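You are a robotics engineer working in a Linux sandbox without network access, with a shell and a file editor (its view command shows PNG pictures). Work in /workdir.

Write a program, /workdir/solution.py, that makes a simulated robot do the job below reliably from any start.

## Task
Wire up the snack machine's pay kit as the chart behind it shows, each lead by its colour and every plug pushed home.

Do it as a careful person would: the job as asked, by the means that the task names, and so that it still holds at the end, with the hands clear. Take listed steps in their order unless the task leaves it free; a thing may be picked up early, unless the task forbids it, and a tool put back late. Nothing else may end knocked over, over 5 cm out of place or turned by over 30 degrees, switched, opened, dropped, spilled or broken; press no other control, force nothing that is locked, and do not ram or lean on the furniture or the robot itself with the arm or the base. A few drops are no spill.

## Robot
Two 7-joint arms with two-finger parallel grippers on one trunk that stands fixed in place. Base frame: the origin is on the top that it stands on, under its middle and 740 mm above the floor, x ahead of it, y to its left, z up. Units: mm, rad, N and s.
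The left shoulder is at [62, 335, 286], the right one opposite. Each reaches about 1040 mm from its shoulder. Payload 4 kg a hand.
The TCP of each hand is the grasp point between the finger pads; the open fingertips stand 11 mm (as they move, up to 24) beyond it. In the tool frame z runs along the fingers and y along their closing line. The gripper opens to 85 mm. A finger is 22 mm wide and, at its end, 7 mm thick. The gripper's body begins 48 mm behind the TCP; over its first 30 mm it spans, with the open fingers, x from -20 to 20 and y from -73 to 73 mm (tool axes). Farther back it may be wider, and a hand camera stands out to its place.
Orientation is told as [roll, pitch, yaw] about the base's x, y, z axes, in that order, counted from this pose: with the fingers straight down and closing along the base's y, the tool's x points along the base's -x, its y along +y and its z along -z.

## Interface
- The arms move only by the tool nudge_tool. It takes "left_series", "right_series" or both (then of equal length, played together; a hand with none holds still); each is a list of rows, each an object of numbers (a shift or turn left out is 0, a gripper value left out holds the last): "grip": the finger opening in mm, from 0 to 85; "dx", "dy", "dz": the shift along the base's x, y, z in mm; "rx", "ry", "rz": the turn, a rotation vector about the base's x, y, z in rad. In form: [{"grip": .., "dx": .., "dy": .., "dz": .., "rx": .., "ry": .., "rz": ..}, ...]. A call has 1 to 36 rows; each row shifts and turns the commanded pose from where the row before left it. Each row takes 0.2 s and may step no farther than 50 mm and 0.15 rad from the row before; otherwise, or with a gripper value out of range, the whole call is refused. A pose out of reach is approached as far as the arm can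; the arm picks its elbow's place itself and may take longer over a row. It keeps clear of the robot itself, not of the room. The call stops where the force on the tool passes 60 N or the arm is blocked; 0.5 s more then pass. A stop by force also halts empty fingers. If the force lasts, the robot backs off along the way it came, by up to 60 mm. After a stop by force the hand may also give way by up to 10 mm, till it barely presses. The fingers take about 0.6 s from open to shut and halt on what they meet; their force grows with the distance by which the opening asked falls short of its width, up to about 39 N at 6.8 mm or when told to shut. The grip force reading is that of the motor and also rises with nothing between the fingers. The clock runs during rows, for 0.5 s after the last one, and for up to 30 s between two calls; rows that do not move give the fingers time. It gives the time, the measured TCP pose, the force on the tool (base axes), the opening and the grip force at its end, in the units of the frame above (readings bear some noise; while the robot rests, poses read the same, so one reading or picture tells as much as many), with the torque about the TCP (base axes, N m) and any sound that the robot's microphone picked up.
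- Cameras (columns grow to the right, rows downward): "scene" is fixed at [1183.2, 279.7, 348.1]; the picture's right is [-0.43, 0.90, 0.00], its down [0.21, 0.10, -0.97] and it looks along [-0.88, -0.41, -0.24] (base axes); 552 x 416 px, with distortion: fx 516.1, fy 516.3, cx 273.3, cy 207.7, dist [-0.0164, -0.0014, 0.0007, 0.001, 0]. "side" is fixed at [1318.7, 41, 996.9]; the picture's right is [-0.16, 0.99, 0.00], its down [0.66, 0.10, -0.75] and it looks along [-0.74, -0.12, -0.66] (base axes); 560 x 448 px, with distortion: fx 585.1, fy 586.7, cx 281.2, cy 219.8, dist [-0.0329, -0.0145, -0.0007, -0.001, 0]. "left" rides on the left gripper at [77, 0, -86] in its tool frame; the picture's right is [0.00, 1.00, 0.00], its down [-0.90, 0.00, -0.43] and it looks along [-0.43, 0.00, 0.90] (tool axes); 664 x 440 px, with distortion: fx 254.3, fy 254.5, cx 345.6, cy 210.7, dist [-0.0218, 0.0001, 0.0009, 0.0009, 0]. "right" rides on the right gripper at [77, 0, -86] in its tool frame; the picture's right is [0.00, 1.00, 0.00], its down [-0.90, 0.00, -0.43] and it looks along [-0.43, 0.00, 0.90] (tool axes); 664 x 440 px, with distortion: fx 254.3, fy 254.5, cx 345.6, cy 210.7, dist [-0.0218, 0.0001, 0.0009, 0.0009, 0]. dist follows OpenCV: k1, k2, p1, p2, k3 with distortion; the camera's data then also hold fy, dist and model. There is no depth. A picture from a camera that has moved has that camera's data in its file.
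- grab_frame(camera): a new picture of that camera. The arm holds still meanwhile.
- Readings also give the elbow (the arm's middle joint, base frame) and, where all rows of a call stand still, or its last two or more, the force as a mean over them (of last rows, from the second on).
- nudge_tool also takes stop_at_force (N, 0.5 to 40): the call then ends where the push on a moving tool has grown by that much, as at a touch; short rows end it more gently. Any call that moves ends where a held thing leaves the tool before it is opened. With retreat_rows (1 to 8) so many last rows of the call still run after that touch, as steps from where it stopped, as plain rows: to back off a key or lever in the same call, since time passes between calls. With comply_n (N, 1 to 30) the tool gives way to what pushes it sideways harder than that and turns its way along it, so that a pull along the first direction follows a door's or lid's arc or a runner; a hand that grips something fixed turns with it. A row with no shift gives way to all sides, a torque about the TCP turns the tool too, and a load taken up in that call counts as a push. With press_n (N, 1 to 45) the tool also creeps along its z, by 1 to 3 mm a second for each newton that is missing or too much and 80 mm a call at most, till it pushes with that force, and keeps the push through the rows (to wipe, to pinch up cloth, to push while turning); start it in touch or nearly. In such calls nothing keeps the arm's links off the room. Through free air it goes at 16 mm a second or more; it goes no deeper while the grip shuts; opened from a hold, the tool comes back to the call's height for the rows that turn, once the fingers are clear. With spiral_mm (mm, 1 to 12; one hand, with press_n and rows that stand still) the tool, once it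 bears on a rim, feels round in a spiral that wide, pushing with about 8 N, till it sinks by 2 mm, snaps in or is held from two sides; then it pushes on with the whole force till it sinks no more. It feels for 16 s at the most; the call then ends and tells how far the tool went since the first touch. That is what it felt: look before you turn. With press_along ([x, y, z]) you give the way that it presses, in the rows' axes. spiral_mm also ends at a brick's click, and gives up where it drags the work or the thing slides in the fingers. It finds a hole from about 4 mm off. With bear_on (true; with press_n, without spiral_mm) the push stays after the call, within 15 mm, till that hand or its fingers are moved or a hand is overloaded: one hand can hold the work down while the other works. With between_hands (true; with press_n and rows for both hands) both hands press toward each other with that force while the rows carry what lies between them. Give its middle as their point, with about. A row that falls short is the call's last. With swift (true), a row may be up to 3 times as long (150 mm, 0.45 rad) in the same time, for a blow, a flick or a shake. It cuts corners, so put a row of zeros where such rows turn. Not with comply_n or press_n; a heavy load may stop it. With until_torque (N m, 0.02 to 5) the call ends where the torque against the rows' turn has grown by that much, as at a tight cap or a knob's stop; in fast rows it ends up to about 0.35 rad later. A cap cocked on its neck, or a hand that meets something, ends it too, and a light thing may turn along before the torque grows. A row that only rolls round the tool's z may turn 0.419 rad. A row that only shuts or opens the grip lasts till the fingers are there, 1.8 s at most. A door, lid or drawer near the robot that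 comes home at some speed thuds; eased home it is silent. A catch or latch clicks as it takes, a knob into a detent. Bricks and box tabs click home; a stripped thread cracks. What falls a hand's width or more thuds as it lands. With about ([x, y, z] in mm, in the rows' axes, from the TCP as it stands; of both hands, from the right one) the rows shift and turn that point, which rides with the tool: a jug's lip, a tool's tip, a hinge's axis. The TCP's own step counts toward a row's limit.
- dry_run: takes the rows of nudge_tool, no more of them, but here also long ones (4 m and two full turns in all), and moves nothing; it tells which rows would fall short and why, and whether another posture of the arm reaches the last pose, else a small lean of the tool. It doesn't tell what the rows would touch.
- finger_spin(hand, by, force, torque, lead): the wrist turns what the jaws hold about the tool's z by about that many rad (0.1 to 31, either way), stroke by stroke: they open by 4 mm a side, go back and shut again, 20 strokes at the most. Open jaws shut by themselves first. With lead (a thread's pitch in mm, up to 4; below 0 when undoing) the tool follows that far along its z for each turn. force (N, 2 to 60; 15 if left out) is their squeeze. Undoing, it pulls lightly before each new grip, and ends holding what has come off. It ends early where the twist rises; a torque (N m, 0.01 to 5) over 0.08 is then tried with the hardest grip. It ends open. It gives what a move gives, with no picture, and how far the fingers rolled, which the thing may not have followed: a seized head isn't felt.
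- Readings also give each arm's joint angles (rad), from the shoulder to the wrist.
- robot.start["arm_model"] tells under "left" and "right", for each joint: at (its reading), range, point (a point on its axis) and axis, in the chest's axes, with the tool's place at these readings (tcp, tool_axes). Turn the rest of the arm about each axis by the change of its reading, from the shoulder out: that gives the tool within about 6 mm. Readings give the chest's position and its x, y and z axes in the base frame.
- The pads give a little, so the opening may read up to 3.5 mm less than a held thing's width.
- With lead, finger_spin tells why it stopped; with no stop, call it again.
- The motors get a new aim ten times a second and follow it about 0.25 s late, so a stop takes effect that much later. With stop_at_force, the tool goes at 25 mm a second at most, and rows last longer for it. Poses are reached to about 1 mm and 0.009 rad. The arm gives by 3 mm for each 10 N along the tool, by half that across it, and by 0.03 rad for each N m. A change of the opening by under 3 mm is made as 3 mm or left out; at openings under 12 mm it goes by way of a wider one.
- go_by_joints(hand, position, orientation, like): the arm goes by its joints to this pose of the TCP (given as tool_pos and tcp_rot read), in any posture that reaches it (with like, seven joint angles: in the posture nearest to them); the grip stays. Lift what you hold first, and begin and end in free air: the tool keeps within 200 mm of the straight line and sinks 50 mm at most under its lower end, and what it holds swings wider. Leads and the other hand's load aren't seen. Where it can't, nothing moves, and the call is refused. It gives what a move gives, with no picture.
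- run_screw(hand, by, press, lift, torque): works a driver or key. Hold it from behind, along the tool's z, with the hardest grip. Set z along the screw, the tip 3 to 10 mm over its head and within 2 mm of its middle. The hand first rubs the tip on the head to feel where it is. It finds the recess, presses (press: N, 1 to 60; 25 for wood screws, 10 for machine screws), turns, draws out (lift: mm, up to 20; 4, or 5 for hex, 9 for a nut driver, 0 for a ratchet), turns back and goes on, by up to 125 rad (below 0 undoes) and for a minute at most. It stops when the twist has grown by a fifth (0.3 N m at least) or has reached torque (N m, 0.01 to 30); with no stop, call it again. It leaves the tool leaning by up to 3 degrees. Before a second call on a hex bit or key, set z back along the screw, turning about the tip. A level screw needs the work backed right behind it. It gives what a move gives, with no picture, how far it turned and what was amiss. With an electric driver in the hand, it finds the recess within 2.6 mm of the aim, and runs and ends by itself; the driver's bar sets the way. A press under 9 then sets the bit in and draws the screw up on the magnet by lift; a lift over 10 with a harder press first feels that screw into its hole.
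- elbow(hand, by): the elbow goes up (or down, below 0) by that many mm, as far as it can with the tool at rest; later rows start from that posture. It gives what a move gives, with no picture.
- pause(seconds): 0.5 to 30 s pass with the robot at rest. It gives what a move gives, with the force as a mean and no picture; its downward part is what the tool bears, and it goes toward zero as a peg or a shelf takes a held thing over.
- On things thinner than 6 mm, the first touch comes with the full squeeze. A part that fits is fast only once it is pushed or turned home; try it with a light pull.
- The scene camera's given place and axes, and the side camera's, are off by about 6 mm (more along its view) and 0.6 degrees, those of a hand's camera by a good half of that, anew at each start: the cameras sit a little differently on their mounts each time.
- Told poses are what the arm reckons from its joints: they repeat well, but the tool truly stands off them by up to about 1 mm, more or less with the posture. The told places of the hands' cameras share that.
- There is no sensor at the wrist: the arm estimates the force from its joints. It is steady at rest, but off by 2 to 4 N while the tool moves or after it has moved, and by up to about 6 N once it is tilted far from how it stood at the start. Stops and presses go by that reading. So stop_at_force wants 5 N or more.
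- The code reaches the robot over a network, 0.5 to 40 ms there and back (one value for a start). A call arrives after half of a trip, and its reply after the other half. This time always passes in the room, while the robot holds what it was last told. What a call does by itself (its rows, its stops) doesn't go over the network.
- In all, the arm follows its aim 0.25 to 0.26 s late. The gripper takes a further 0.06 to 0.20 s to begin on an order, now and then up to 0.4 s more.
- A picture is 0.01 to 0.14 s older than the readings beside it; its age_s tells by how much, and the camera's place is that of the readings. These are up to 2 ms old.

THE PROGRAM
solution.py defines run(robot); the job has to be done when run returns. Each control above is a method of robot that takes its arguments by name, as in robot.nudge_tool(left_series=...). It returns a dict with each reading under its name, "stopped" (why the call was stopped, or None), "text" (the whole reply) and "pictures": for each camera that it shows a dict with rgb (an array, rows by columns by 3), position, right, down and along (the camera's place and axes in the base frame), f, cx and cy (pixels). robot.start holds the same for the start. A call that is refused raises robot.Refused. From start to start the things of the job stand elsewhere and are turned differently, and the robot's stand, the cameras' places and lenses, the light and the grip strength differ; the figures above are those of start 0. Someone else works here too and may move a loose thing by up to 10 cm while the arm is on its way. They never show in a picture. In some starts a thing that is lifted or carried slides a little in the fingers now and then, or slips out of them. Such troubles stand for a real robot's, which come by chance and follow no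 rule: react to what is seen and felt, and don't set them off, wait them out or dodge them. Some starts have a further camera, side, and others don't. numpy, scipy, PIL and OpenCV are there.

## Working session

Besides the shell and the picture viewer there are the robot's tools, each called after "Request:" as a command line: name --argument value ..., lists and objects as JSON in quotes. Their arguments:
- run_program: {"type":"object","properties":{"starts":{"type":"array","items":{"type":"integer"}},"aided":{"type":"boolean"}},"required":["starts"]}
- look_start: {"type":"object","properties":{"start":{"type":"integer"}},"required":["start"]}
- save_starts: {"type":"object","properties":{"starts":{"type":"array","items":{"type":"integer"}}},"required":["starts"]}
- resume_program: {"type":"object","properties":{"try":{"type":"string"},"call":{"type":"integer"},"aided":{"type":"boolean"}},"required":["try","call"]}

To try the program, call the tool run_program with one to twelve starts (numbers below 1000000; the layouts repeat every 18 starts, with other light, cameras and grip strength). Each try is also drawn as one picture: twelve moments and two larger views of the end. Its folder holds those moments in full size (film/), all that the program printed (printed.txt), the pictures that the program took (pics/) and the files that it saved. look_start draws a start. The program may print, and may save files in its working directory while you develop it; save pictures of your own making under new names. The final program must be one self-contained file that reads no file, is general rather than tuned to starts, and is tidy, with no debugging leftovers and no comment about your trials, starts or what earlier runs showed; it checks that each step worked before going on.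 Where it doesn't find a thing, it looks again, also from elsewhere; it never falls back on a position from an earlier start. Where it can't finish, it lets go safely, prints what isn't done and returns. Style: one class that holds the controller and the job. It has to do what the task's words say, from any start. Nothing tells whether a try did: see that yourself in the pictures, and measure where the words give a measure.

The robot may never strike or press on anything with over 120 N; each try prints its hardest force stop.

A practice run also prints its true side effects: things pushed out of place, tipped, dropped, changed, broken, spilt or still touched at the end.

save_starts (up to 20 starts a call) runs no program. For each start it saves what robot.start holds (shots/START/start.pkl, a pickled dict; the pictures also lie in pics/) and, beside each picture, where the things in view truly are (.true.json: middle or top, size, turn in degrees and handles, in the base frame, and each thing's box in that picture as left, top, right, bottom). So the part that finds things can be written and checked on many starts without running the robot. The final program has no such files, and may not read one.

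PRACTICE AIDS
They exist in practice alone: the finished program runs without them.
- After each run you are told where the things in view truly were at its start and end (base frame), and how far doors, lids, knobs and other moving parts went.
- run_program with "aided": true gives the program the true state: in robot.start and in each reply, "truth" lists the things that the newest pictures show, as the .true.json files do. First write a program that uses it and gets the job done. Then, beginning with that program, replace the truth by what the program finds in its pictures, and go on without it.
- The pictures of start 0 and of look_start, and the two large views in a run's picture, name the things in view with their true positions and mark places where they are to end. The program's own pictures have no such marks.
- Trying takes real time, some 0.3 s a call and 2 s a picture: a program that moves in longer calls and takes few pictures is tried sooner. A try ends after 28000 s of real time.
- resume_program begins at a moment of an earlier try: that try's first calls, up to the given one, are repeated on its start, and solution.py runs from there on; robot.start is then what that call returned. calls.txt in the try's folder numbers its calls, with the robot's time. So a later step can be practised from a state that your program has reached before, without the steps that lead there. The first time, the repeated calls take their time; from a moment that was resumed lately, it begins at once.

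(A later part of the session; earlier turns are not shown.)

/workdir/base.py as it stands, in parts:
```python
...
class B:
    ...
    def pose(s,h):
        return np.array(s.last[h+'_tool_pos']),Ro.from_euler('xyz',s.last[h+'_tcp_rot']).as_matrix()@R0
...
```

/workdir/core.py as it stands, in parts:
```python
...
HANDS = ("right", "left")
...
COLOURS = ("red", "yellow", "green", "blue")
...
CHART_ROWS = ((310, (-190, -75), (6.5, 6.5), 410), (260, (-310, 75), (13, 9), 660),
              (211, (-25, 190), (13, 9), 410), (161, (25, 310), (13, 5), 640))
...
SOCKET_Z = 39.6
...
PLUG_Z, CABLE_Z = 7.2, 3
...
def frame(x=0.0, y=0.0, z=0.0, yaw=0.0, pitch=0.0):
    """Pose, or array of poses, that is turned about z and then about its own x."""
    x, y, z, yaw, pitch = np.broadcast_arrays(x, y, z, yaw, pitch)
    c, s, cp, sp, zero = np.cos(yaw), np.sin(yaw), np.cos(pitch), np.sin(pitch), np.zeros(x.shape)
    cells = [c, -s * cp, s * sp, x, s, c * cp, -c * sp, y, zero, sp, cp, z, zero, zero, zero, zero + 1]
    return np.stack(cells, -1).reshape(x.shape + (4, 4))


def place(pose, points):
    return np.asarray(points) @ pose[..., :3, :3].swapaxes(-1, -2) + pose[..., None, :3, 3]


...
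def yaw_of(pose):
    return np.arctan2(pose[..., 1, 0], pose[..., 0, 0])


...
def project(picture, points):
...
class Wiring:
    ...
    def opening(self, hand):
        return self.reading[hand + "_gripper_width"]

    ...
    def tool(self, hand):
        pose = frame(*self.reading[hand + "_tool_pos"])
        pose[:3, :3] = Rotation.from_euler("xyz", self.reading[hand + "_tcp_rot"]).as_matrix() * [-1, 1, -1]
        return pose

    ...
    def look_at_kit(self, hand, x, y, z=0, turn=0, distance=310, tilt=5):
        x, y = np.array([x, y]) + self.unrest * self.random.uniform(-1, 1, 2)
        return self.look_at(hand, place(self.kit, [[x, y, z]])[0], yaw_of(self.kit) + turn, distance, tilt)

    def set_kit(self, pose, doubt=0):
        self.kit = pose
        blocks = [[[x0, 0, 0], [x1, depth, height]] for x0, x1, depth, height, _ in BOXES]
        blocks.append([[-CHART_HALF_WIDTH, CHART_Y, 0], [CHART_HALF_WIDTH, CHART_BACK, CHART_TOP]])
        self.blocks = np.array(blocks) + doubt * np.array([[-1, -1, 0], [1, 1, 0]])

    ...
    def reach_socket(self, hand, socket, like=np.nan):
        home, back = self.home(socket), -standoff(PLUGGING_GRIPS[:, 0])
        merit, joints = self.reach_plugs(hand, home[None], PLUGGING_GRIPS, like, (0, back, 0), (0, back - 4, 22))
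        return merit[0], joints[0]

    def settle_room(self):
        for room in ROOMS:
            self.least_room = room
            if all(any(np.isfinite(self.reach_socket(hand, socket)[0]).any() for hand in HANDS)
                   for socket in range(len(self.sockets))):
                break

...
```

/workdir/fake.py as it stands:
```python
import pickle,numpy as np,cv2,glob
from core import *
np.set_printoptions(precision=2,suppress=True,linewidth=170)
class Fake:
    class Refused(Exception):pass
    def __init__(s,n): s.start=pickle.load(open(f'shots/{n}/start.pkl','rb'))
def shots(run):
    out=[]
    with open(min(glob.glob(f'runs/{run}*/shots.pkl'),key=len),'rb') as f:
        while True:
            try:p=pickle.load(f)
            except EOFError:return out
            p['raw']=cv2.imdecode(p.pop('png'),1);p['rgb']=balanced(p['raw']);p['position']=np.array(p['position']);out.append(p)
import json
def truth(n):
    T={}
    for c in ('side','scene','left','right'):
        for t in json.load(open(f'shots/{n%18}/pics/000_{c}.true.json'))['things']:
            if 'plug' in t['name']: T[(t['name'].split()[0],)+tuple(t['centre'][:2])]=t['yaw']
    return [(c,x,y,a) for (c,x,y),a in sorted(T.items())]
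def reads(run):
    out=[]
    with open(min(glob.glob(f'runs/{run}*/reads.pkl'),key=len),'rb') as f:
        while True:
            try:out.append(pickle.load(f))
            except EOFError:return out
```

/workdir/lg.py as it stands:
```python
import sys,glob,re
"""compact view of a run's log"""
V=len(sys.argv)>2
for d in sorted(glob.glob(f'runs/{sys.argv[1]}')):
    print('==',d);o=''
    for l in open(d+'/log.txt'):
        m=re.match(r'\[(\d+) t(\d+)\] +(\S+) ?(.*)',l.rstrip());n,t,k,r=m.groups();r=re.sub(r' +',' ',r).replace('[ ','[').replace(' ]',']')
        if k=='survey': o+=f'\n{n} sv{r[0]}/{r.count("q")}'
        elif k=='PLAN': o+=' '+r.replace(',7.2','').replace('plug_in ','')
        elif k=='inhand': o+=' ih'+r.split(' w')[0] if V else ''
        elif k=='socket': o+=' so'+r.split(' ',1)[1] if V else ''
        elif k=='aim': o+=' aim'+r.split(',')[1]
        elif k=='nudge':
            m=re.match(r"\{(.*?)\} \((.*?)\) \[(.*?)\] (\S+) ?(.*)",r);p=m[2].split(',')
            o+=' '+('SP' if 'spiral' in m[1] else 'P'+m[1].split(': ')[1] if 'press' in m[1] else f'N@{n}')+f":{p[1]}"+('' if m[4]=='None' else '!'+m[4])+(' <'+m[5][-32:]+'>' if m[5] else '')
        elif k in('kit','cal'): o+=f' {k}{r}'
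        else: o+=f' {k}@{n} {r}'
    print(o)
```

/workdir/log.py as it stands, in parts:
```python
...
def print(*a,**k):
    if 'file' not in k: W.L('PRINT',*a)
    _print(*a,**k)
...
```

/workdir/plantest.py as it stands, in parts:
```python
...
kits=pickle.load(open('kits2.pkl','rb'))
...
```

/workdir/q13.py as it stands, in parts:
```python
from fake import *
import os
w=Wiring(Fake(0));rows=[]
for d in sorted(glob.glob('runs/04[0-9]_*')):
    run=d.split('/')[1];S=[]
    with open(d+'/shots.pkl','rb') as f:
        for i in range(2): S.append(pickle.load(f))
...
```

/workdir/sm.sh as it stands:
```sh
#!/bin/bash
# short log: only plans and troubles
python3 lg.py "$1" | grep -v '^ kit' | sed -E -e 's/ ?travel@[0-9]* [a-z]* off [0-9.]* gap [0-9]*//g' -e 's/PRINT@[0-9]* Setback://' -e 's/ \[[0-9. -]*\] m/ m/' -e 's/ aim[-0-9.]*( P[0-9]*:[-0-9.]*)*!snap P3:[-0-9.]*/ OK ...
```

```bash
cd /workdir && grep -c LEANT runs/048_*/log.txt | tr '\n' ' '; for s in 2024 54321 777777; do ./sm.sh 048_start$s 420; done
```

```text
runs/048_start1007/log.txt:0 runs/048_start12345/log.txt:0 runs/048_start2024/log.txt:0 runs/048_start23456/log.txt:0 runs/048_start314159/log.txt:0 runs/048_start3333/log.txt:0 runs/048_start4100/log.txt:0 runs/048_start54321/log.txt:0 runs/048_start5555/log.txt:0 runs/048_start7777/log.txt:0 runs/048_start777777/log.txt:0 runs/048_start99999/log.txt:0 == runs/048_start2024
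 VIEWS@12 434,176,45:0.83 343,-96,-62:0.65 434,176,45:0.84 446,183,45:0.86 kit[446.02 183.05 45.28] kit[454.5 181.56 46.99] calL [2.17 -2.48 -5.53] calR [-3.15 2.11 2.07] kit[451.94 177.77 44.85]
59 yellow (-328,-193,27) -> -310 R m34 h0.1/0.0 OK
94 blue (278,-93,-16) -> 310 REL L m21 spot(120,-65,0) 
116 blue (122,-62,21) -> 310 L m1 OK
145 red (-263,-161,36) -> -190 R m37 BACK@148 True OK
166 green (158,-105,17) -> 190 REL L m37 spot(90,-48,0) 
192 green (91,-47,24) -> 190 L m-0 OK
224 green (20,-144,24) -> -25 REL L m40 spot(90,-90,0) h0.4/0.0 
246 blue (7,-29,-13) -> 25 R m36 OK
270 yellow (-60,-56,53) -> 75 REL R m54 spot(-60,-90,0) h1.0/0.0 
287 yellow (-62,-76,43) -> 75 REL R m51 spot(-90,-90,0) h1.0/0.0 N@299:-90.1 <): the force on the tool changed>
304 green (89,-89,-4) -> -25 L m9 OK
334 yellow (-94,-75,46) -> 75 R m11 aim-15.0 P10:-20.5 P16:-19.5 P22:-19.2 P28:-17.7 P3:-17.7 P10:-22.9 P3:-23.0 P10:-20.3 P16:-20.2 P22:-19.2 P28:-18.6 P3:-18.2 P10:-26.7 P3:-26.7 P10:-26.8 P3:-26.8 P10:-22.2 P16:-20.2 P22:-19.7 P28:-19.0 P3:-19.0 P10:-26.7 P3:-26.7 RECOVER@391   the yellow plug did not go home.
401 yellow (-94,-71,56) -> 75 REL L m39 spot(120,-65,0) 
423 red (-148,-77,50) -> -75 R m39 OK
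445 yellow (122,-58,-17) -> 75 L m11 P18:-67.3 P3:-66.9 FLAT@457 -1.7 OK seated@487 proud [] PRINT@488 All eight plugs are home.
== runs/048_start54321
 VIEWS@11 444,174,45:0.85 322,-138,-70:0.64 442,174,45:0.87 444,181,46:0.86 kit[442.48 174.09 45.39] kit[445.41 187.03 46.5] calL [2.26 1.42 -3.69] calR [4.4 -1.42 -0.3] kit[450.41 178.6 44.76]
51 yellow (-268,-25,-18) -> -310 R m31 OK
86 blue (289,-111,18) -> 310 REL L m-8 spot(180,-90,-0) h0.0/0.3 
108 blue (185,-87,23) -> 310 L m-3 aim-14.9 P10:-22.4 P16:-22.5 P3:-22.4 P10:-19.9 P16:-19.8 P22:-18.1 P28:-16.3 P3:-16.1 P10:-20.4 P16:-20.4 P22:-19.9 P28:-16.1 P3:-16.0 P10:-15.9 P16:-15.9 P22:-14.8 P28:-5.4 P3:-8.0 RECOVER@154  N@159:-88.5 <): the force on the tool changed>  the blue plug did not go home.
168 blue (188,-103,49) -> 310 REL L m33 spot(150,-65,-0) 
192 blue (155,-59,22) -> 310 L m0 P18:-71.5 P3:-71.9 FLAT@203 -1.6 OK
225 red (-197,-154,-15) -> -190 R m37 OK
251 red (-60,-191,-40) -> -75 R m37 OK
279 yellow (-5,-121,-18) -> 75 REL R m38 spot(-30,-200,-0) h1.5/0.0 
298 blue (23,-198,17) -> 25 R m26 OK
325 green (104,-104,-47) -> -25 R m34 OK
352 yellow (-28,-200,-5) -> 75 R m14 OK
382 green (221,-184,-62) -> 190 pull R None m-120 at(91,-248,26,-180)[-108.84 50.53 0.] h0.0/0.6 
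396 green (125,-115,-33) -> 190 REL L m31 spot(120,-48,-0) 
419 green (122,-46,-6) -> 190 L m-2 OK seated@461 proud [] PRINT@462 All eight plugs are home.
== runs/048_start777777
 VIEWS@12 440,183,45:0.84 440,179,45:0.59 440,183,45:0.87 437,180,45:0.87 kit[437.48 179.5 44.87] kit[452.48 184.59 46.42] calL [-2.02 1.42 3.52] calR [-0.49 1.31 0.98] kit[451.59 178.74 44.96]
59 yellow (-268,-23,-19) -> -310 R m31 OK
97 blue (289,-110,17) -> 310 REL L m-8 spot(180,-90,0) h0.0/0.4 
120 blue (184,-88,22) -> 310 L m-4 aim-14.7 P10:-19.3 P16:-18.1 P22:-17.4 P28:-15.4 P3:-15.5 P10:-17.5 P16:-17.4 P22:-17.3 P28:-13.9 P3:-14.4 P10:-16.6 P16:-16.4 P22:-15.0 P28:-6.0 P3:-8.4 RECOVER@158  N@163:-88.4 <): the force on the tool changed>  the blue plug did not go home.
178 blue (186,-98,29) -> 310 REL L m38 spot(150,-65,0) 
201 blue (155,-61,21) -> 310 L m0 P18:-72.2 P3:-72.4 FLAT@214 -7.0 OK
239 red (-198,-153,-15) -> -190 R m37 OK
265 red (-60,-190,-40) -> -75 R m37 OK
291 yellow (-5,-120,-18) -> 75 REL R m35 spot(-30,-200,0) h1.6/0.1 
311 blue (20,-197,16) -> 25 R m26 h0.1/0.0 OK
336 green (103,-105,-45) -> -25 R m34 OK
363 green (219,-185,-60) -> 190 REL R m-12 spot(120,-48,0) h0.0/0.1 
382 green (123,-45,-16) -> 190 L m-0 OK
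410 yellow (-28,-200,-6) -> 75 R m14 OK seated@445 proud [] PRINT@446 All eight plugs are home.
```

```bash
cd /workdir; cat vs.py; grep -n "" runs/048_start777777/log.txt | sed -n '/\[120 /,/\[215 /p' | cut -c1-200
```

```text
"""vs.py RUN n1 n2 ... : montage of the shots nearest at/after these calls (turned upright)"""
import sys
from fake import *
S=shots(sys.argv[1]);ims=[]
for n in map(int,sys.argv[2:]):
    p=next(p for p in S if p['n']>=n);im=p['raw'][...,::-1]
    if p['cam'] in HANDS: im=im[::-1,::-1]
    im=cv2.resize(np.ascontiguousarray(im),(664,440));cv2.putText(im,f"{p['n']} {p['cam']}",(5,20),0,.7,(255,0,255),2);ims.append(im)
while len(ims)%2: ims.append(ims[0]*0)
cv2.imwrite('v/s.png',np.vstack([np.hstack(ims[i:i+2]) for i in range(0,len(ims),2)]))
18:[120 t248] survey 2 r(-198.6,-153.2,7.2,-15)q0.82 r(-65.1,-193.6,7.2,-18)q0.81 y(-5.3,-121.2,7.2,-19)q0.72 g(104.1,-106.5,7.2,-34)q0.68 g(208.8,-194.4,7.2,-47)q0.60T b(20.9,-197.7,7.2,18)q0.76 b(18
19:[120 t248] PLAN blue (184.0,-88.9,7.2,22) -> 310 plug_in left [1.5 0.  8.  6.1] m-4  h0.0/0.0  0s
20:[131 t269]   travel left off 0.003 gap 24
21:[133 t270]   inhand [0.52 0.28 0.01] q0.77 w17.2
22:[133 t270]   socket 310 [-0.03 -0.33] q0.91
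23:[133 t270]   aim (309.4,-14.7,39.6,0)
24:[137 t275]   nudge {'press_n': 10} (309.2,-19.3,40.9,-0) [  2.27 -10.18   0.1 ] None 
25:[138 t278]   nudge {'press_n': 16} (309.4,-18.1,40.7,-1) [  3.41 -15.98  -2.7 ] None 
26:[139 t280]   nudge {'press_n': 22} (309.5,-17.4,40.6,0) [  2.85 -21.64  -2.2 ] None 
27:[140 t282]   nudge {'press_n': 28} (309.1,-15.4,42.3,-1) [  2.71 -27.43  -0.6 ] None 
28:[141 t285]   nudge {'press_n': 3} (310.1,-15.5,42.3,1) [-5.23 -2.27  4.  ] None 
29:[145 t290]   nudge {'press_n': 10} (309.1,-17.5,42.0,-0) [  1.7  -10.04  -1.5 ] None 
30:[146 t293]   nudge {'press_n': 16} (309.0,-17.4,42.0,-0) [  4.54 -16.4   -3.4 ] None 
31:[147 t295]   nudge {'press_n': 22} (308.9,-17.3,42.1,-0) [  4.4  -22.34  -4.  ] None 
32:[148 t298]   nudge {'press_n': 28} (309.1,-13.9,45.2,-0) [  3.41 -26.44   0.4 ] None 
33:[149 t300]   nudge {'press_n': 3} (310.2,-14.4,45.7,1) [-4.24 -2.83  5.1 ] None 
34:[153 t306]   nudge {'press_n': 10} (309.3,-16.6,37.6,-0) [  0.43 -10.32  -2.6 ] None 
35:[154 t308]   nudge {'press_n': 16} (308.8,-16.4,38.5,-0) [  1.21 -15.63  -1.3 ] None 
36:[155 t311]   nudge {'press_n': 22} (308.4,-15.0,40.6,-0) [  2.77 -21.14  -1.5 ] None 
37:[156 t313]   nudge {'press_n': 28} (308.5,-6.0,46.4,0) [ -0.05 -27.51   4.6 ] None 
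38:[157 t316]   nudge {'press_n': 3} (310.5,-8.4,39.3,0) [-1.27 -3.54  0.1 ] None 
39:[158 t317] RECOVER
40:[163 t325]   nudge {'stop_at_force': 6} (181.6,-88.4,14.9,12) [0.28 0.   0.4 ] None stopped in row 2 (left hand): the force on the tool changed 
41:[165 t327] PRINT Setback: the blue plug did not go home.
42:[178 t355] survey 3 r(-198.7,-153.4,7.2,-16)q0.81 r(-65.7,-194.0,7.2,-18)q0.80 y(-5.9,-120.5,7.2,-18)q0.79 g(102.5,-106.1,7.2,-34)q0.82 g(217.1,-186.3,7.2,-35)q0.82 b(22.4,-195.5,7.2,18)q0.77 b(186
43:[178 t355] PLAN blue (186.2,-98.0,7.2,29) -> 310 relocate left [0 0 4 3] m38 spot(150.0,-65.0,7.2,0) h0.0/0.0  2s
44:[201 t395] survey 2 r(-198.5,-153.2,7.2,-15)q0.83 r(-65.0,-193.6,7.2,-18)q0.81 y(-5.4,-120.7,7.2,-18)q0.72 g(104.0,-106.1,7.2,-34)q0.68 g(215.2,-190.5,7.2,-37)q0.58 b(21.0,-197.6,7.2,18)q0.74 b(155
45:[201 t395] PLAN blue (155.2,-61.9,7.2,21) -> 310 plug_in left [1.5 0.  8.  6.1] m0  h0.0/0.0  0s
46:[212 t416]   nudge {'press_n': 18} (156.6,-72.2,23.8,-69) [-3.82  4.66 17.9 ] None 
47:[214 t419]   nudge {'press_n': 3} (156.7,-72.4,24.0,-69) [ 0.28 -1.7   2.5 ] None 
48:[214 t419] FLAT -7.0
49:[217 t424]   travel left off 0.016 gap 24
50:[221 t427]   inhand [ 0.2  -0.58  0.08] q0.74 w17.2
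51:[221 t427]   socket 310 [ 0.03 -0.33] q0.91
52:[221 t427]   aim (309.8,-13.9,39.6,0)
53:[225 t432]   nudge {'press_n': 10} (309.3,-18.7,39.4,-0) [  1.35 -10.53  -2.6 ] None 
54:[226 t434]   nudge {'press_n': 16} (309.1,-17.5,39.6,-0) [  2.13 -16.69  -3.8 ] None 
55:[227 t437]   nudge {'press_n': 22} (309.4,-13.2,39.9,0) [  1.01 -20.93  -5.  ] snap 
56:[228 t439]   nudge {'press_n': 3} (309.6,-13.3,40.0,0) [-3.96 -3.11  0.8 ] None 
57:[239 t457] survey 2 r(-198.6,-153.5,7.2,-15)q0.83 r(-64.9,-193.8,7.2,-18)q0.81 y(-5.7,-120.3,7.2,-18)q0.72 g(103.6,-106.2,7.2,-35)q0.69 g(218.2,-186.7,7.2,-36)q0.61 b(20.6,-197.9,7.2,17)q0.75
58:[239 t457] PLAN red (-198.6,-153.5,7.2,-15) -> -190 plug_in right [13.   0.   8.   4.5] m37  h0.0/0.0  1s
59:[251 t474]   inhand [0.74 0.2  0.04] q0.80 w16.7
60:[251 t474]   socket -190 [ 0.15 -0.11] q0.91
61:[251 t474]   aim (-190.6,-14.4,39.6,0)
62:[255 t479]   nudge {'press_n': 10} (-190.7,-19.2,39.7,-0) [-2.68 -8.35 -0.5 ] None 
63:[256 t482]   nudge {'press_n': 16} (-190.8,-13.8,39.7,-0) [ -6.49 -15.7    0.7 ] snap 
64:[257 t484]   nudge {'press_n': 3} (-190.8,-13.9,39.9,0) [ 0.71 -3.25 -0.7 ] None 
65:[265 t495] survey 2 r(-60.9,-190.5,7.2,-40)q0.81 y(-5.6,-121.0,7.2,-18)q0.72 g(103.5,-106.6,7.2,-34)q0.70 g(218.1,-186.9,7.2,-36)q0.66 b(20.4,-197.8,7.2,16)q0.74
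66:[265 t495] PLAN red (-60.9,-190.5,7.2,-40) -> -75 plug_in right [13.   0.   8.   4.5] m37  h0.0/0.0  1s
67:[277 t512]   inhand [0.83 0.26 0.02] q0.79 w17.2
68:[277 t512]   socket -75 [ 0.15 -0.03] q0.97
69:[277 t512]   aim (-75.7,-14.4,39.6,0)
70:[280 t517]   nudge {'press_n': 10} (-75.9,-19.5,39.7,-0) [-2.33 -9.41 -0.9 ] None 
71:[281 t519]   nudge {'press_n': 16} (-75.9,-17.9,39.5,-0) [ -1.9  -15.77  -0.3 ] None 
72:[282 t522]   nudge {'press_n': 22} (-75.7,-13.9,39.6,-0) [ -4.15 -21.99   2.  ] snap 
73:[283 t524]   nudge {'press_n': 3} (-75.5,-14.0,39.9,1) [-0.35 -3.32 -2.8 ] None 
74:[291 t534] survey 2 y(-5.5,-120.2,7.2,-18)q0.72 g(103.9,-106.1,7.2,-34)q0.69 g(218.5,-186.6,7.2,-37)q0.65 b(20.9,-197.9,7.2,16)q0.76
75:[291 t534] PLAN yellow (-5.5,-120.2,7.2,-18) -> 75 relocate right [10  0  4  3] m35 spot(-30.0,-200.0,7.2,0) h1.6/0.1  21s
76:[311 t583] survey 2 y(-28.8,-199.9,7.2,-6)q0.82 g(104.0,-106.4,7.2,-34)q0.67 g(218.4,-186.7,7.2,-37)q0.63 b(20.8,-197.8,7.2,16)q0.74
77:[311 t583] PLAN blue (20.8,-197.8,7.2,16) -> 25 plug_in right [3. 0. 8. 6.] m26  h0.1/0.0  0s
78:[323 t599]   inhand [ 1.19 -0.68  0.11] q0.82 w16.7
79:[323 t599]   socket 25 [0.25 0.01] q0.96
80:[323 t599]   aim (24.1,-13.4,39.6,0)
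81:[325 t602]   nudge {'press_n': 10} (24.4,-18.4,39.6,-0) [-2.54 -9.62  0.6 ] None 
82:[326 t605]   nudge {'press_n': 16} (24.4,-13.2,39.5,-0) [ -2.46 -13.22   1.4 ] snap 
83:[327 t607]   nudge {'press_n': 3} (24.4,-13.1,39.7,-0) [ 0.14 -2.12 -0.6 ] None 
84:[336 t618] survey 2 y(-29.2,-200.0,7.2,-6)q0.82 g(103.9,-105.2,7.2,-45)q0.72 g(218.3,-186.1,7.2,-48)q0.65
85:[336 t618] PLAN green (103.9,-105.2,7.2,-45) -> -25 plug_in right [20.  0.  4.  3.] m34  h0.0/0.0  9s
86:[348 t644]   inhand [ 0.45 -0.05  0.03] q0.84 w17.2
87:[348 t644]   socket -25 [-0.03 -0.55] q0.95
88:[348 t644]   aim (-25.5,-14.6,39.6,0)
89:[352 t650]   nudge {'press_n': 10} (-25.6,-19.5,39.1,-0) [-2.04 -8.27 -0.4 ] None 
90:[353 t652]   nudge {'press_n': 16} (-25.4,-17.6,38.9,-0) [ -5.15 -16.06   0.1 ] None 
91:[354 t655]   nudge {'press_n': 22} (-25.5,-12.9,39.4,-0) [ -3.87 -21.85   0.1 ] snap 
92:[355 t657]   nudge {'press_n': 3} (-25.4,-13.0,39.7,0) [ 0.36 -3.61 -2.5 ] None 
93:[363 t667] survey 2 y(-28.8,-199.9,7.2,-5)q0.82 g(219.5,-185.9,7.2,-60)q0.67
94:[363 t667] PLAN green (219.5,-185.9,7.2,-60) -> 190 relocate right [ 30 -20   0   3] m-12 spot(120.0,-48.0,7.2,0) h0.0/0.1  2s
95:[382 t701] survey 1 y(-28.7,-200.1,7.2,-5)q0.82 g(123.2,-45.4,7.2,-16)q0.64
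96:[382 t701] PLAN green (123.2,-45.4,7.2,-16) -> 190 plug_in left [11.5  0.   8.   4.7] m-0  h0.0/0.0  0s
97:[394 t720]   travel left off 0.016 gap 19
98:[396 t721]   inhand [ 0.12 -0.17  0.01] q0.73 w16.7
99:[396 t721]   socket 190 [-0.25 -0.15] q0.99
100:[396 t721]   aim (189.6,-14.1,39.6,0)
101:[400 t726]   nudge {'press_n': 10} (189.6,-19.0,39.4,-0) [-0.28 -8.77 -0.4 ] None 
102:[401 t729]   nudge {'press_n': 16} (189.2,-13.6,39.3,-1) [ -0.27 -13.01  -1.4 ] snap 
103:[402 t731]   nudge {'press_n': 3} (189.7,-13.5,39.3,0) [-2.12 -2.97  0.7 ] None 
104:[410 t746] survey 1 y(-28.9,-200.0,7.2,-6)q0.83
105:[410 t746] PLAN yellow (-28.9,-200.0,7.2,-6) -> 75 plug_in right [16.   0.   4.   3.8] m14  h0.0/0.0  0s
106:[423 t762]   inhand [ 0.71 -0.37  0.05] q0.82 w17.2
107:[423 t762]   socket 75 [ 0.15 -0.25] q0.97
108:[423 t762]   aim (74.4,-14.0,39.6,0)
109:[427 t768]   nudge {'press_n': 10} (74.1,-18.4,39.3,-0) [-2.96 -9.34 -0.3 ] None 
110:[428 t770]   nudge {'press_n': 16} (74.4,-16.8,39.2,0) [ -3.38 -15.42   0.  ] None 
111:[429 t773]   nudge {'press_n': 22} (74.5,-12.7,39.2,-0) [ -5.85 -22.28   1.3 ] snap 
112:[430 t775]   nudge {'press_n': 3} (74.5,-12.8,39.5,0) [ 0.14 -2.83 -2.9 ] None 
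113:[445 t799] seated 0.92/-0.1 0.91/0.0 0.91/0.1 0.92/-0.0 0.93/0.2 0.96/0.3 0.91/0.1 0.80/-0.0 proud []
114:[446 t802] PRINT All eight plugs are home.
```

```bash
cd /workdir && cat > vz.py <<'E'
"""vz.py RUN:n ... : zoomed crops round the fingers"""
import sys
from fake import *
ims=[];C={}
for a in sys.argv[1:]:
    run,n=a.split(':');S=C.setdefault(run,None) or shots(run);C[run]=S
    p=next(p for p in S if p['n']>=int(n));im=p['raw'][...,::-1]
    h=p['cam'];pose=frame(*p['read'][h+'_tool_pos']);pose[:3,:3]=Rotation.from_euler('xyz',p['read'][h+'_tcp_rot']).as_matrix()*[-1,1,-1]
    z=20 if p['read'][h+'_gripper_width']<20 else 75
    u=project(p,place(pose,[[0,0,z]]))[0].astype(int)
    im=im[max(0,u[1]-60):u[1]+60,u[0]-60:u[0]+60][::-1,::-1]
    im=cv2.resize(np.ascontiguousarray(im),(400,400),interpolation=cv2.INTER_CUBIC);cv2.putText(im,f"{run[9:]} {p['n']}",(5,20),0,.7,(255,0,255),2);ims.append(im)
while len(ims)%4: ims.append(ims[0]*0)
cv2.imwrite('v/s.png',np.vstack([np.hstack(ims[i:i+4]) for i in range(0,len(ims),4)]))
E
grep -n "inhand" runs/048_start54321/log.txt | head -3; grep -n "inhand" runs/048_start2024/log.txt | sed -n 7,9p; python3 vz.py 048_start777777:121 048_start777777:133 048_start777777:202 048_start777777:221 048_start54321:109 048_start54321:119 048_start2024:335 048_start2024:345
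```

```text
9:[68 t142]   inhand [-0.23  0.81  0.05] q0.82 w16.8
20:[124 t234]   inhand [0.09 0.46 0.01] q0.79 w17.2
52:[208 t388]   inhand [ 0.15 -2.29  0.1 ] q0.78 w16.8
76:[348 t661]   inhand [0.85 1.23 0.04] q0.73 w17.1
108:[434 t824]   inhand [0.26 0.88 0.06] q0.77 w16.7
119:[463 t870]   inhand [ 0.74 -1.5   0.04] q0.83 w16.7
```

View /workdir/v/s.png

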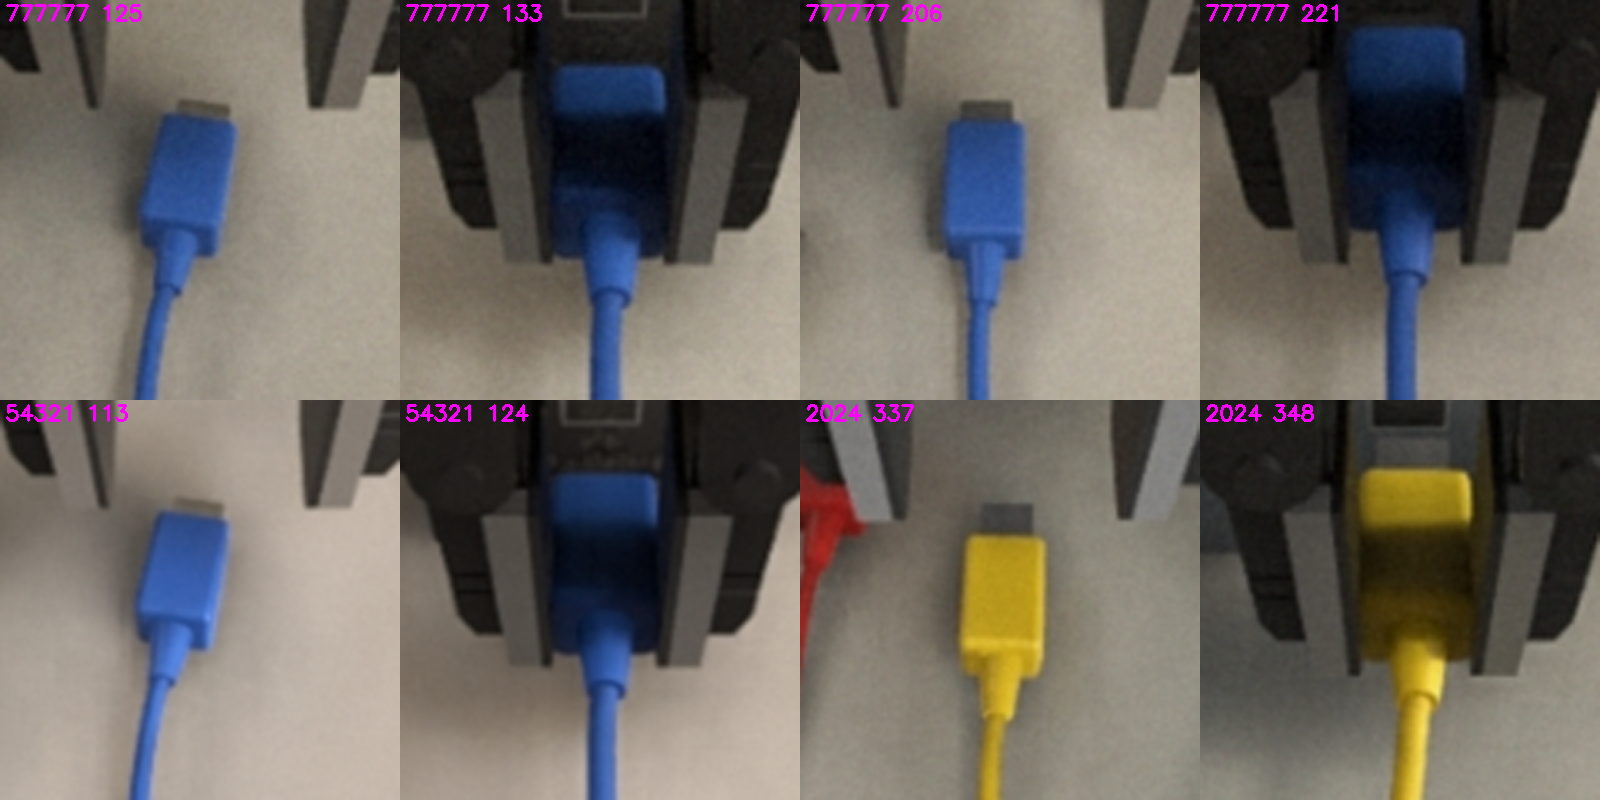

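```bash
cd /workdir && grep -h "PRINT Setback" runs/0[34]*/log.txt | sed -E 's/.*Setback: //; s/(red|yellow|green|blue|right|left)/X/g; s/[0-9.]+/N/g' | sort | uniq -c | sort -rn | cut -c1-200; echo; grep -B3 "slipped out" runs/0[34]*/log.txt | cut -c1-210 | head -70; echo; grep "press_n.*held thing" runs/0*/log.txt | cut -c1-200
```

```text
     21 the fingers closed to N mm, not on what they were meant toN
     17 the X plug did not go homeN
     13 the X plug does not sit X in the fingersN
     10 the X arm met something: stopped in row N (X hand): the force on the tool changed by as much as was asked; the commanded pose now lies on the row's line, as far along as the tool gotN
      9 the X plug is no longer where it was seenN
      6 the X arm met something: stopped in row N (X hand): the held thing X the tool; the commanded pose is now the measuX oneN
      5 another lead lies over the X plugN
      2 the kit was not foundN
      2 the X arm met something: with a linkN
      2 the X arm met something: stopped in row N (X hand): the arm was blocked; the commanded pose is now the measuX oneN
      1 the X lead hangs before the socketN
      1 no loose plug is seen within reachN
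```

```bash
cd /workdir && cat plantest.py | head -30; cat > q17.py <<'E'
import sys
from fake import *
class T(Wiring):
    def take_turn(s,h):pass
    def travel(s,h,g):pass
    def grip(s,h,o):pass
    def look(s,c):return 1
def stand(x,y,deg):
    # robot origin in kit frame, heading
    return np.linalg.inv(frame(x,y,0,np.radians(deg)))
for name,st in dict(near=(-245,194,-45),far=(-445,194,-45),farther=(-645,194,-45),side=(-500,90,0),side2=(-700,90,0),back=(0,350,-90),back2=(-200,350,-90),mirror=(245,194,-135),mirror2=(445,194,-135),front=(0,-480,90),fl=(-500,-100,45)).items():
    w=T(Fake(0));K=stand(*st);w.set_kit(K,70)
    w.sockets=[{"x":x,"hole":h,"colour":c,"length":L,"used":[]} for (_,xs,h,L),c in zip(CHART_ROWS,COLOURS) for x in xs]
    f=lambda *a,**k:''.join(h[0].upper() if w.look_at_kit(h,*a,**k) else '-' for h in HANDS)
    print(name,K[:2,3].round(),np.degrees(yaw_of(K)).round())
    print('  kit',*[f(x,y,60,t,d,tilt=20) for x,y,t,d in ((0, 0, 0, 420), (-150, 0, -0.4, 500), (0, -150, 0.4, 500), (0, -250, 0, 550))])
    w.set_kit(K,15)
    print('  cal',*[''.join(h[0].upper() if w.look_at_kit(h,s*x,y,turn=s*t,distance=210,tilt=0) else '-' for x,y,t in ((130, -110, 1.3), (60, -130, 0.9), (200, -160, 1.5), (0, -200, 0))) for h,s in (('right',-1),('left',1))])
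    print('  sock',*[f(x,0,SOCKET_Z,distance=210,tilt=t) for x,t in ((0, 25), (-160, 25), (310, 10), (190, 10),(130, 25), (-260, 25))])
    w.set_kit(K)
    print('  survey',*[f(x,y,turn=t) for x,y,t in [(-170, -70, 0), (170, -70, 0), (0, -200, 0), (250, -100, 0.3),(-300, -60, 0.6), (0, -40, -0.7), (-300, -220, 0), (250, -220, 0)]])
    print('  check',*[f(x,-15,SOCKET_Z,distance=230,tilt=10) for x in (-130,130,250,-280,0)])
    w.settle_room()
    print('  reach',w.least_room,*[f"{s['x']}:"+''.join(h[0].upper() if np.isfinite(w.reach_socket(h,i)[0]).any() else '-' for h in HANDS) for i,s in enumerate(w.sockets)])
E
python3 q17.py
```

```text
from fake import *
import time,sys
kits=pickle.load(open('kits2.pkl','rb'))
rng=np.random.default_rng(1)
HH=lambda p:f" !{p['harm']:.1f}"*int(p['harm']>.25)
def mk(s):
    w=Wiring(Fake(s))
    w.set_kit(*kits[s]);w.sockets=[{"x":x,"hole":h,"colour":c,"length":L,"used":[],"shade":BOXES[BOXES[:,0]<x][-1,4]} for (_,xs,h,L),c in zip(CHART_ROWS,COLOURS) for x in xs]
    w.settle_room();return w
def see(w,P):
    w.loose=w.pair_up(P);w.leads={}
    for c in COLOURS:
        so=w.sockets_for(c);E=[next((p['pose'] for p in w.loose if p['socket']==i),w.home(i)) for i in so]
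        cv=lead_curve(*E,w.sockets[so[0]]['length']);cv=np.linspace(cv[:-1],cv[1:],4,axis=1,endpoint=False).reshape(-1,2);z=np.full(len(cv),3.)
        for i in w.seated&set(so): z=np.maximum(z,np.interp(np.linalg.norm(cv-w.home(i)[:2,3],axis=1),[45,160],[40,3]))
        w.leads[c]=np.c_[cv,z]
if __name__=='__main__':
  for s in map(int,sys.argv[1:]) if sys.argv[1:] else range(18):
    w=mk(s)
    P=[dict(colour=c,pose=frame(x,y,PLUG_Z,np.radians(a)),quality=1,id=i) for i,(c,x,y,a) in enumerate(truth(s))]
    o=[];t=time.time();K=lambda p:str(relative(w.kit,p)[:2,3].round().astype(int).tolist()).replace(' ','')[1:-1]
    for k in range(22):
        if len(w.seated)==8:break
        see(w,P);f=sum(w.failures.values());plan=w.choose()
        if plan is None: o.append('STUCK '+str([(p['colour'],K(p['pose'])) for p in w.loose]));break
        h=plan['hand'];act=plan['act'].__name__;so=plan['plug']['socket'];plug=next(p for p in P if p['id']==plan['plug']['id'])
        r='' if len(plan.get('way',[0]))==1 else f"/{len(plan['way'])}"
        x=f"{w.sockets[so]['x']}{'L'*(h=='left')}"+(f"t{plan['grip'][0]:.0f}{'f'*int(plan['grip'][1]>90)}{'S'*int(plan['grip'][1]%180>0)}" if 'grip' in plan and (h=='left' or act!='plug_in') else '')+r+'COV'*int(covered(plan['plug'],w.leads))
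        if act=='plug_in':
            hd=w.harm_done(plan['plug'],[w.home(so)]).sum();x+=f'!{hd:.1f}'*int(hd>.25)
near [310.  36.] 45.0
  kit RL RL R- R-
  cal RRRR LLLL
  sock RL RL RL RL RL RL
  survey RL RL RL RL RL RL RL RL
  check RL RL RL RL RL
  reach 6.5 -190:RL -75:RL -310:-L 75:RL -25:RL 190:RL 25:RL 310:-L
far [452. 177.] 45.0
  kit RL RL -- R-
  cal RRRR LLLL
  sock RL RL -L -L RL RL
  survey RL -L RL -L RL RL RL -L
  check RL RL -L RL RL
  reach 6.5 -190:RL -75:RL -310:RL 75:RL -25:RL 190:-L 25:RL 310:-L
farther [593. 319.] 45.0
  kit RL RL -- --
  cal RRR- LLLL
  sock RL RL -- -L -L RL
  survey RL -L -L -- RL RL RL --
  check RL -L -- RL -L
  reach 2 -190:RL -75:-L -310:RL 75:-L -25:-L 190:-- 25:-L 310:--
side [500. -90.] 0.0
  kit RL RL R- R-
  cal RRRR LL-L
  sock RL RL R- R- R- RL
  survey RL R- RL R- RL RL RL R-
  check RL RL R- RL RL
  reach 2 -190:RL -75:RL -310:-L 75:R- -25:RL 190:R- 25:RL 310:--
side2 [700. -90.] 0.0
  kit R- RL R- R-
  cal RRRR ----
  sock R- RL -- -- R- RL
  survey RL R- R- -- RL RL RL --
  check RL R- -- RL R-
  reach 2 -190:RL -75:R- -310:RL 75:R- -25:R- 190:-- 25:R- 310:--
back [350.  -0.] 90.0
  kit RL R- -L --
  cal RRRR LLLL
  sock RL RL -L RL RL R-
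  survey RL RL RL RL RL RL R- -L
  check RL RL RL RL RL
  reach 6.5 -190:R- -75:RL -310:R- 75:RL -25:RL 190:-L 25:RL 310:-L
back2 [350. 200.] 90.0
  kit R- R- -- --
  cal RRRR LLLL
  sock RL RL -L -L RL RL
  survey RL -L RL -L RL RL RL -L
  check RL -L -L RL RL
  reach 6.5 -190:RL -75:RL -310:RL 75:R- -25:RL 190:-L 25:RL 310:-L
mirror [310. -36.] 135.0
  kit RL RL -L -L
  cal RRRR LLLL
  sock RL RL RL RL RL RL
  survey RL RL RL RL RL RL RL RL
  check RL RL RL RL RL
  reach 6.5 -190:RL -75:RL -310:R- 75:RL -25:RL 190:R- 25:RL 310:R-
mirror2 [ 452. -177.] 135.0
  kit RL R- -L -L
  cal RRRR LLLL
  sock RL RL RL RL RL R-
  survey R- RL RL RL R- RL -- RL
  check RL RL RL R- RL
  reach 6.5 -190:R- -75:RL -310:R- 75:RL -25:RL 190:RL 25:RL 310:RL
front [480.   0.] -90.0
  kit RL RL RL RL
  cal RRRR LLLL
  sock RL RL RL RL RL RL
  survey RL RL RL RL RL RL RL RL
  check RL RL RL RL RL
  reach 6.5 -190:RL -75:RL -310:RL 75:RL -25:RL 190:RL 25:RL 310:RL
fl [ 424. -283.] -45.0
  kit RL RL R- R-
  cal RRRR -L-L
  sock RL RL R- R- R- RL
  survey RL R- R- R- RL RL RL R-
  check RL R- R- RL RL
  reach 6.5 -190:-L -75:RL -310:RL 75:R- -25:RL 190:R- 25:R- 310:R-
```

```bash
cd /workdir && sed -n 30,60p plantest.py; python3 - <<'E'
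t=open('/workdir/plantest.py').read()
t=t.replace("w.set_kit(*kits[s]);","w.set_kit(KIT(s));")
t=t.replace("def mk(s):","""import os
ST=eval(os.environ.get('ST','None'))
K0=lambda s:frame(*kits[s][:2],0,kits[s][2])
KIT=lambda s:K0(s) if ST is None else np.linalg.inv(frame(ST[0],ST[1],0,np.radians(ST[2])))
def mk(s):""")
t=t.replace("pose=frame(x,y,PLUG_Z,np.radians(a))","pose=KIT(s)@np.linalg.inv(K0(s))@frame(x,y,PLUG_Z,np.radians(a))")
open('/workdir/plantest.py','w').write(t)
E
export OMP_NUM_THREADS=1; (for st in "(0,350,-90)" "(-200,350,-90)"; do echo $st; ST=$st timeout 270 python3 plantest.py 0 5 15 14; done > /tmp/a.txt 2>&1 &
for st in "(245,194,-135)" "(0,-480,90)"; do echo $st; ST=$st timeout 270 python3 plantest.py 0 5 15 14; done > /tmp/b.txt 2>&1; wait); cut -c1-500 /tmp/a.txt /tmp/b.txt
```

```text
            hd=w.harm_done(plan['plug'],[w.home(so)]).sum();x+=f'!{hd:.1f}'*int(hd>.25)
            w.seated.add(so);P=[p for p in P if p is not plug]
        elif act=='relocate': w.carried[so]=k+1;x=f"[{'A'*(sum(w.failures.values())>f)}{x} {K(plug['pose'])}>{K(plan['spot'])}{HH(plan)}]";plug['pose']=plan['spot']@frame(*rng.normal(size=2)*3,0,rng.normal()*.15+np.radians((plan['grip'][1]+90)%180-90))
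        else:
            hold=place(plan['tool'],[[0,0,23.7]])[0];hold[2]=PLUG_Z;d=hold-plug['pose'][:3,3];L=np.linalg.norm(d);old=K(plug['pose']);p=plan['pull'];tr=d*(p@d)/L**2
            plug['pose']=frame(*(tr+(p-tr)*np.clip(1.3-L/200,.2,1)))@plug['pose'];x=f"[PULL {x} {old}>{K(plug['pose'])} L{L:.0f}]"
        o.append(x)
    print(s,':',*o,f'{time.time()-t:.0f}s',flush=True)
(0,350,-90)
0 : -310 -190/2 190Lt20 -75 75/2 25 -25Lt13/2 310Lt13 4s
5 : -310/2 -190 190Lt20 -75 75 25 -25Lt13/2 310Lt13 4s
15 : -310/3 310Lt13 -190/2 -75 [A75t10 2,-122>-30,-160] 25Lt13 190Lt20 75/2 -25 25s
14 : -310/2 310Lt13 190Lt20 [A25t0 69,-75>60,-240] 75/2 -190 -75 -25Lt13/2 25Lt12 27s
(-200,350,-90)
0 : -310 -190 [190Lt-10 209,-172>210,-90] 190Lt13 -75 75 25/2 [-25t-20 72,-198>-30,-90] 310Lt10/2 -25 12s
5 : -310 -190 190Lt10 -75 75 25 [-25t-20 78,-189>-30,-90] 310Lt10/2 -25 9s
15 : -310/2 310Lt10 -190 -75 [A75t0 2,-122>-30,-160] [25t-10 30,-200>30,-90] [190Lt-10 225,-187>240,-90] 190Lt13 75 [-25t30S 111,-108>-30,-48] -25 25 25s
14 : -310 310Lt13 190Lt13 [A75t0 -6,-123>-120,-200 !0.4] -190 [A75t0/2 -121,-196>-120,-90] -75 [-25t-20/2 93,-196>0,-90] -25 25 75 25s
(245,194,-135)
0 : -310 -190 [190Lt10 209,-172>150,-48] 190 -75Lt13 75Lt13 25Lt13 -25Lt13 310 8s
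5 : [-310t-10 -279,-203>-300,-160] -310/2 -190 [190Lt20 213,-150>150,-48] 190 -75Lt13 75Lt13 25Lt13 -25Lt13 310/2 13s
15 : -310/2 [310t-10 297,-114>180,-90] 310 -190Lt3 -75Lt13 [A75t-10/2 2,-122>-30,-160] 25Lt13 [190Lt10 225,-187>180,-48] 190 75Lt10 -25Lt13 32s
14 : -310/2 [310Lt50 349,-91>270,-48] 310 [190Lt40 217,-131>150,-48] 190 [A25Lt10 69,-75>60,-240] 75Lt13 -190/2 -75Lt13 -25Lt13 25Lt20 42s
(0,-480,90)
0 : -310Lt13 -190 190Lt20 -75 75 25 -25 310 4s
5 : -310 -190 190Lt20 -75 75 25 -25 310/2 4s
15 : -310/2 310 -190 -75 [A75t10 2,-122>-30,-160] 25 190Lt20/2 75 -25 28s
14 : -310 310 190Lt20 [A25t10 69,-75>60,-240] 75 -190/2 -75 -25 25 31s
```

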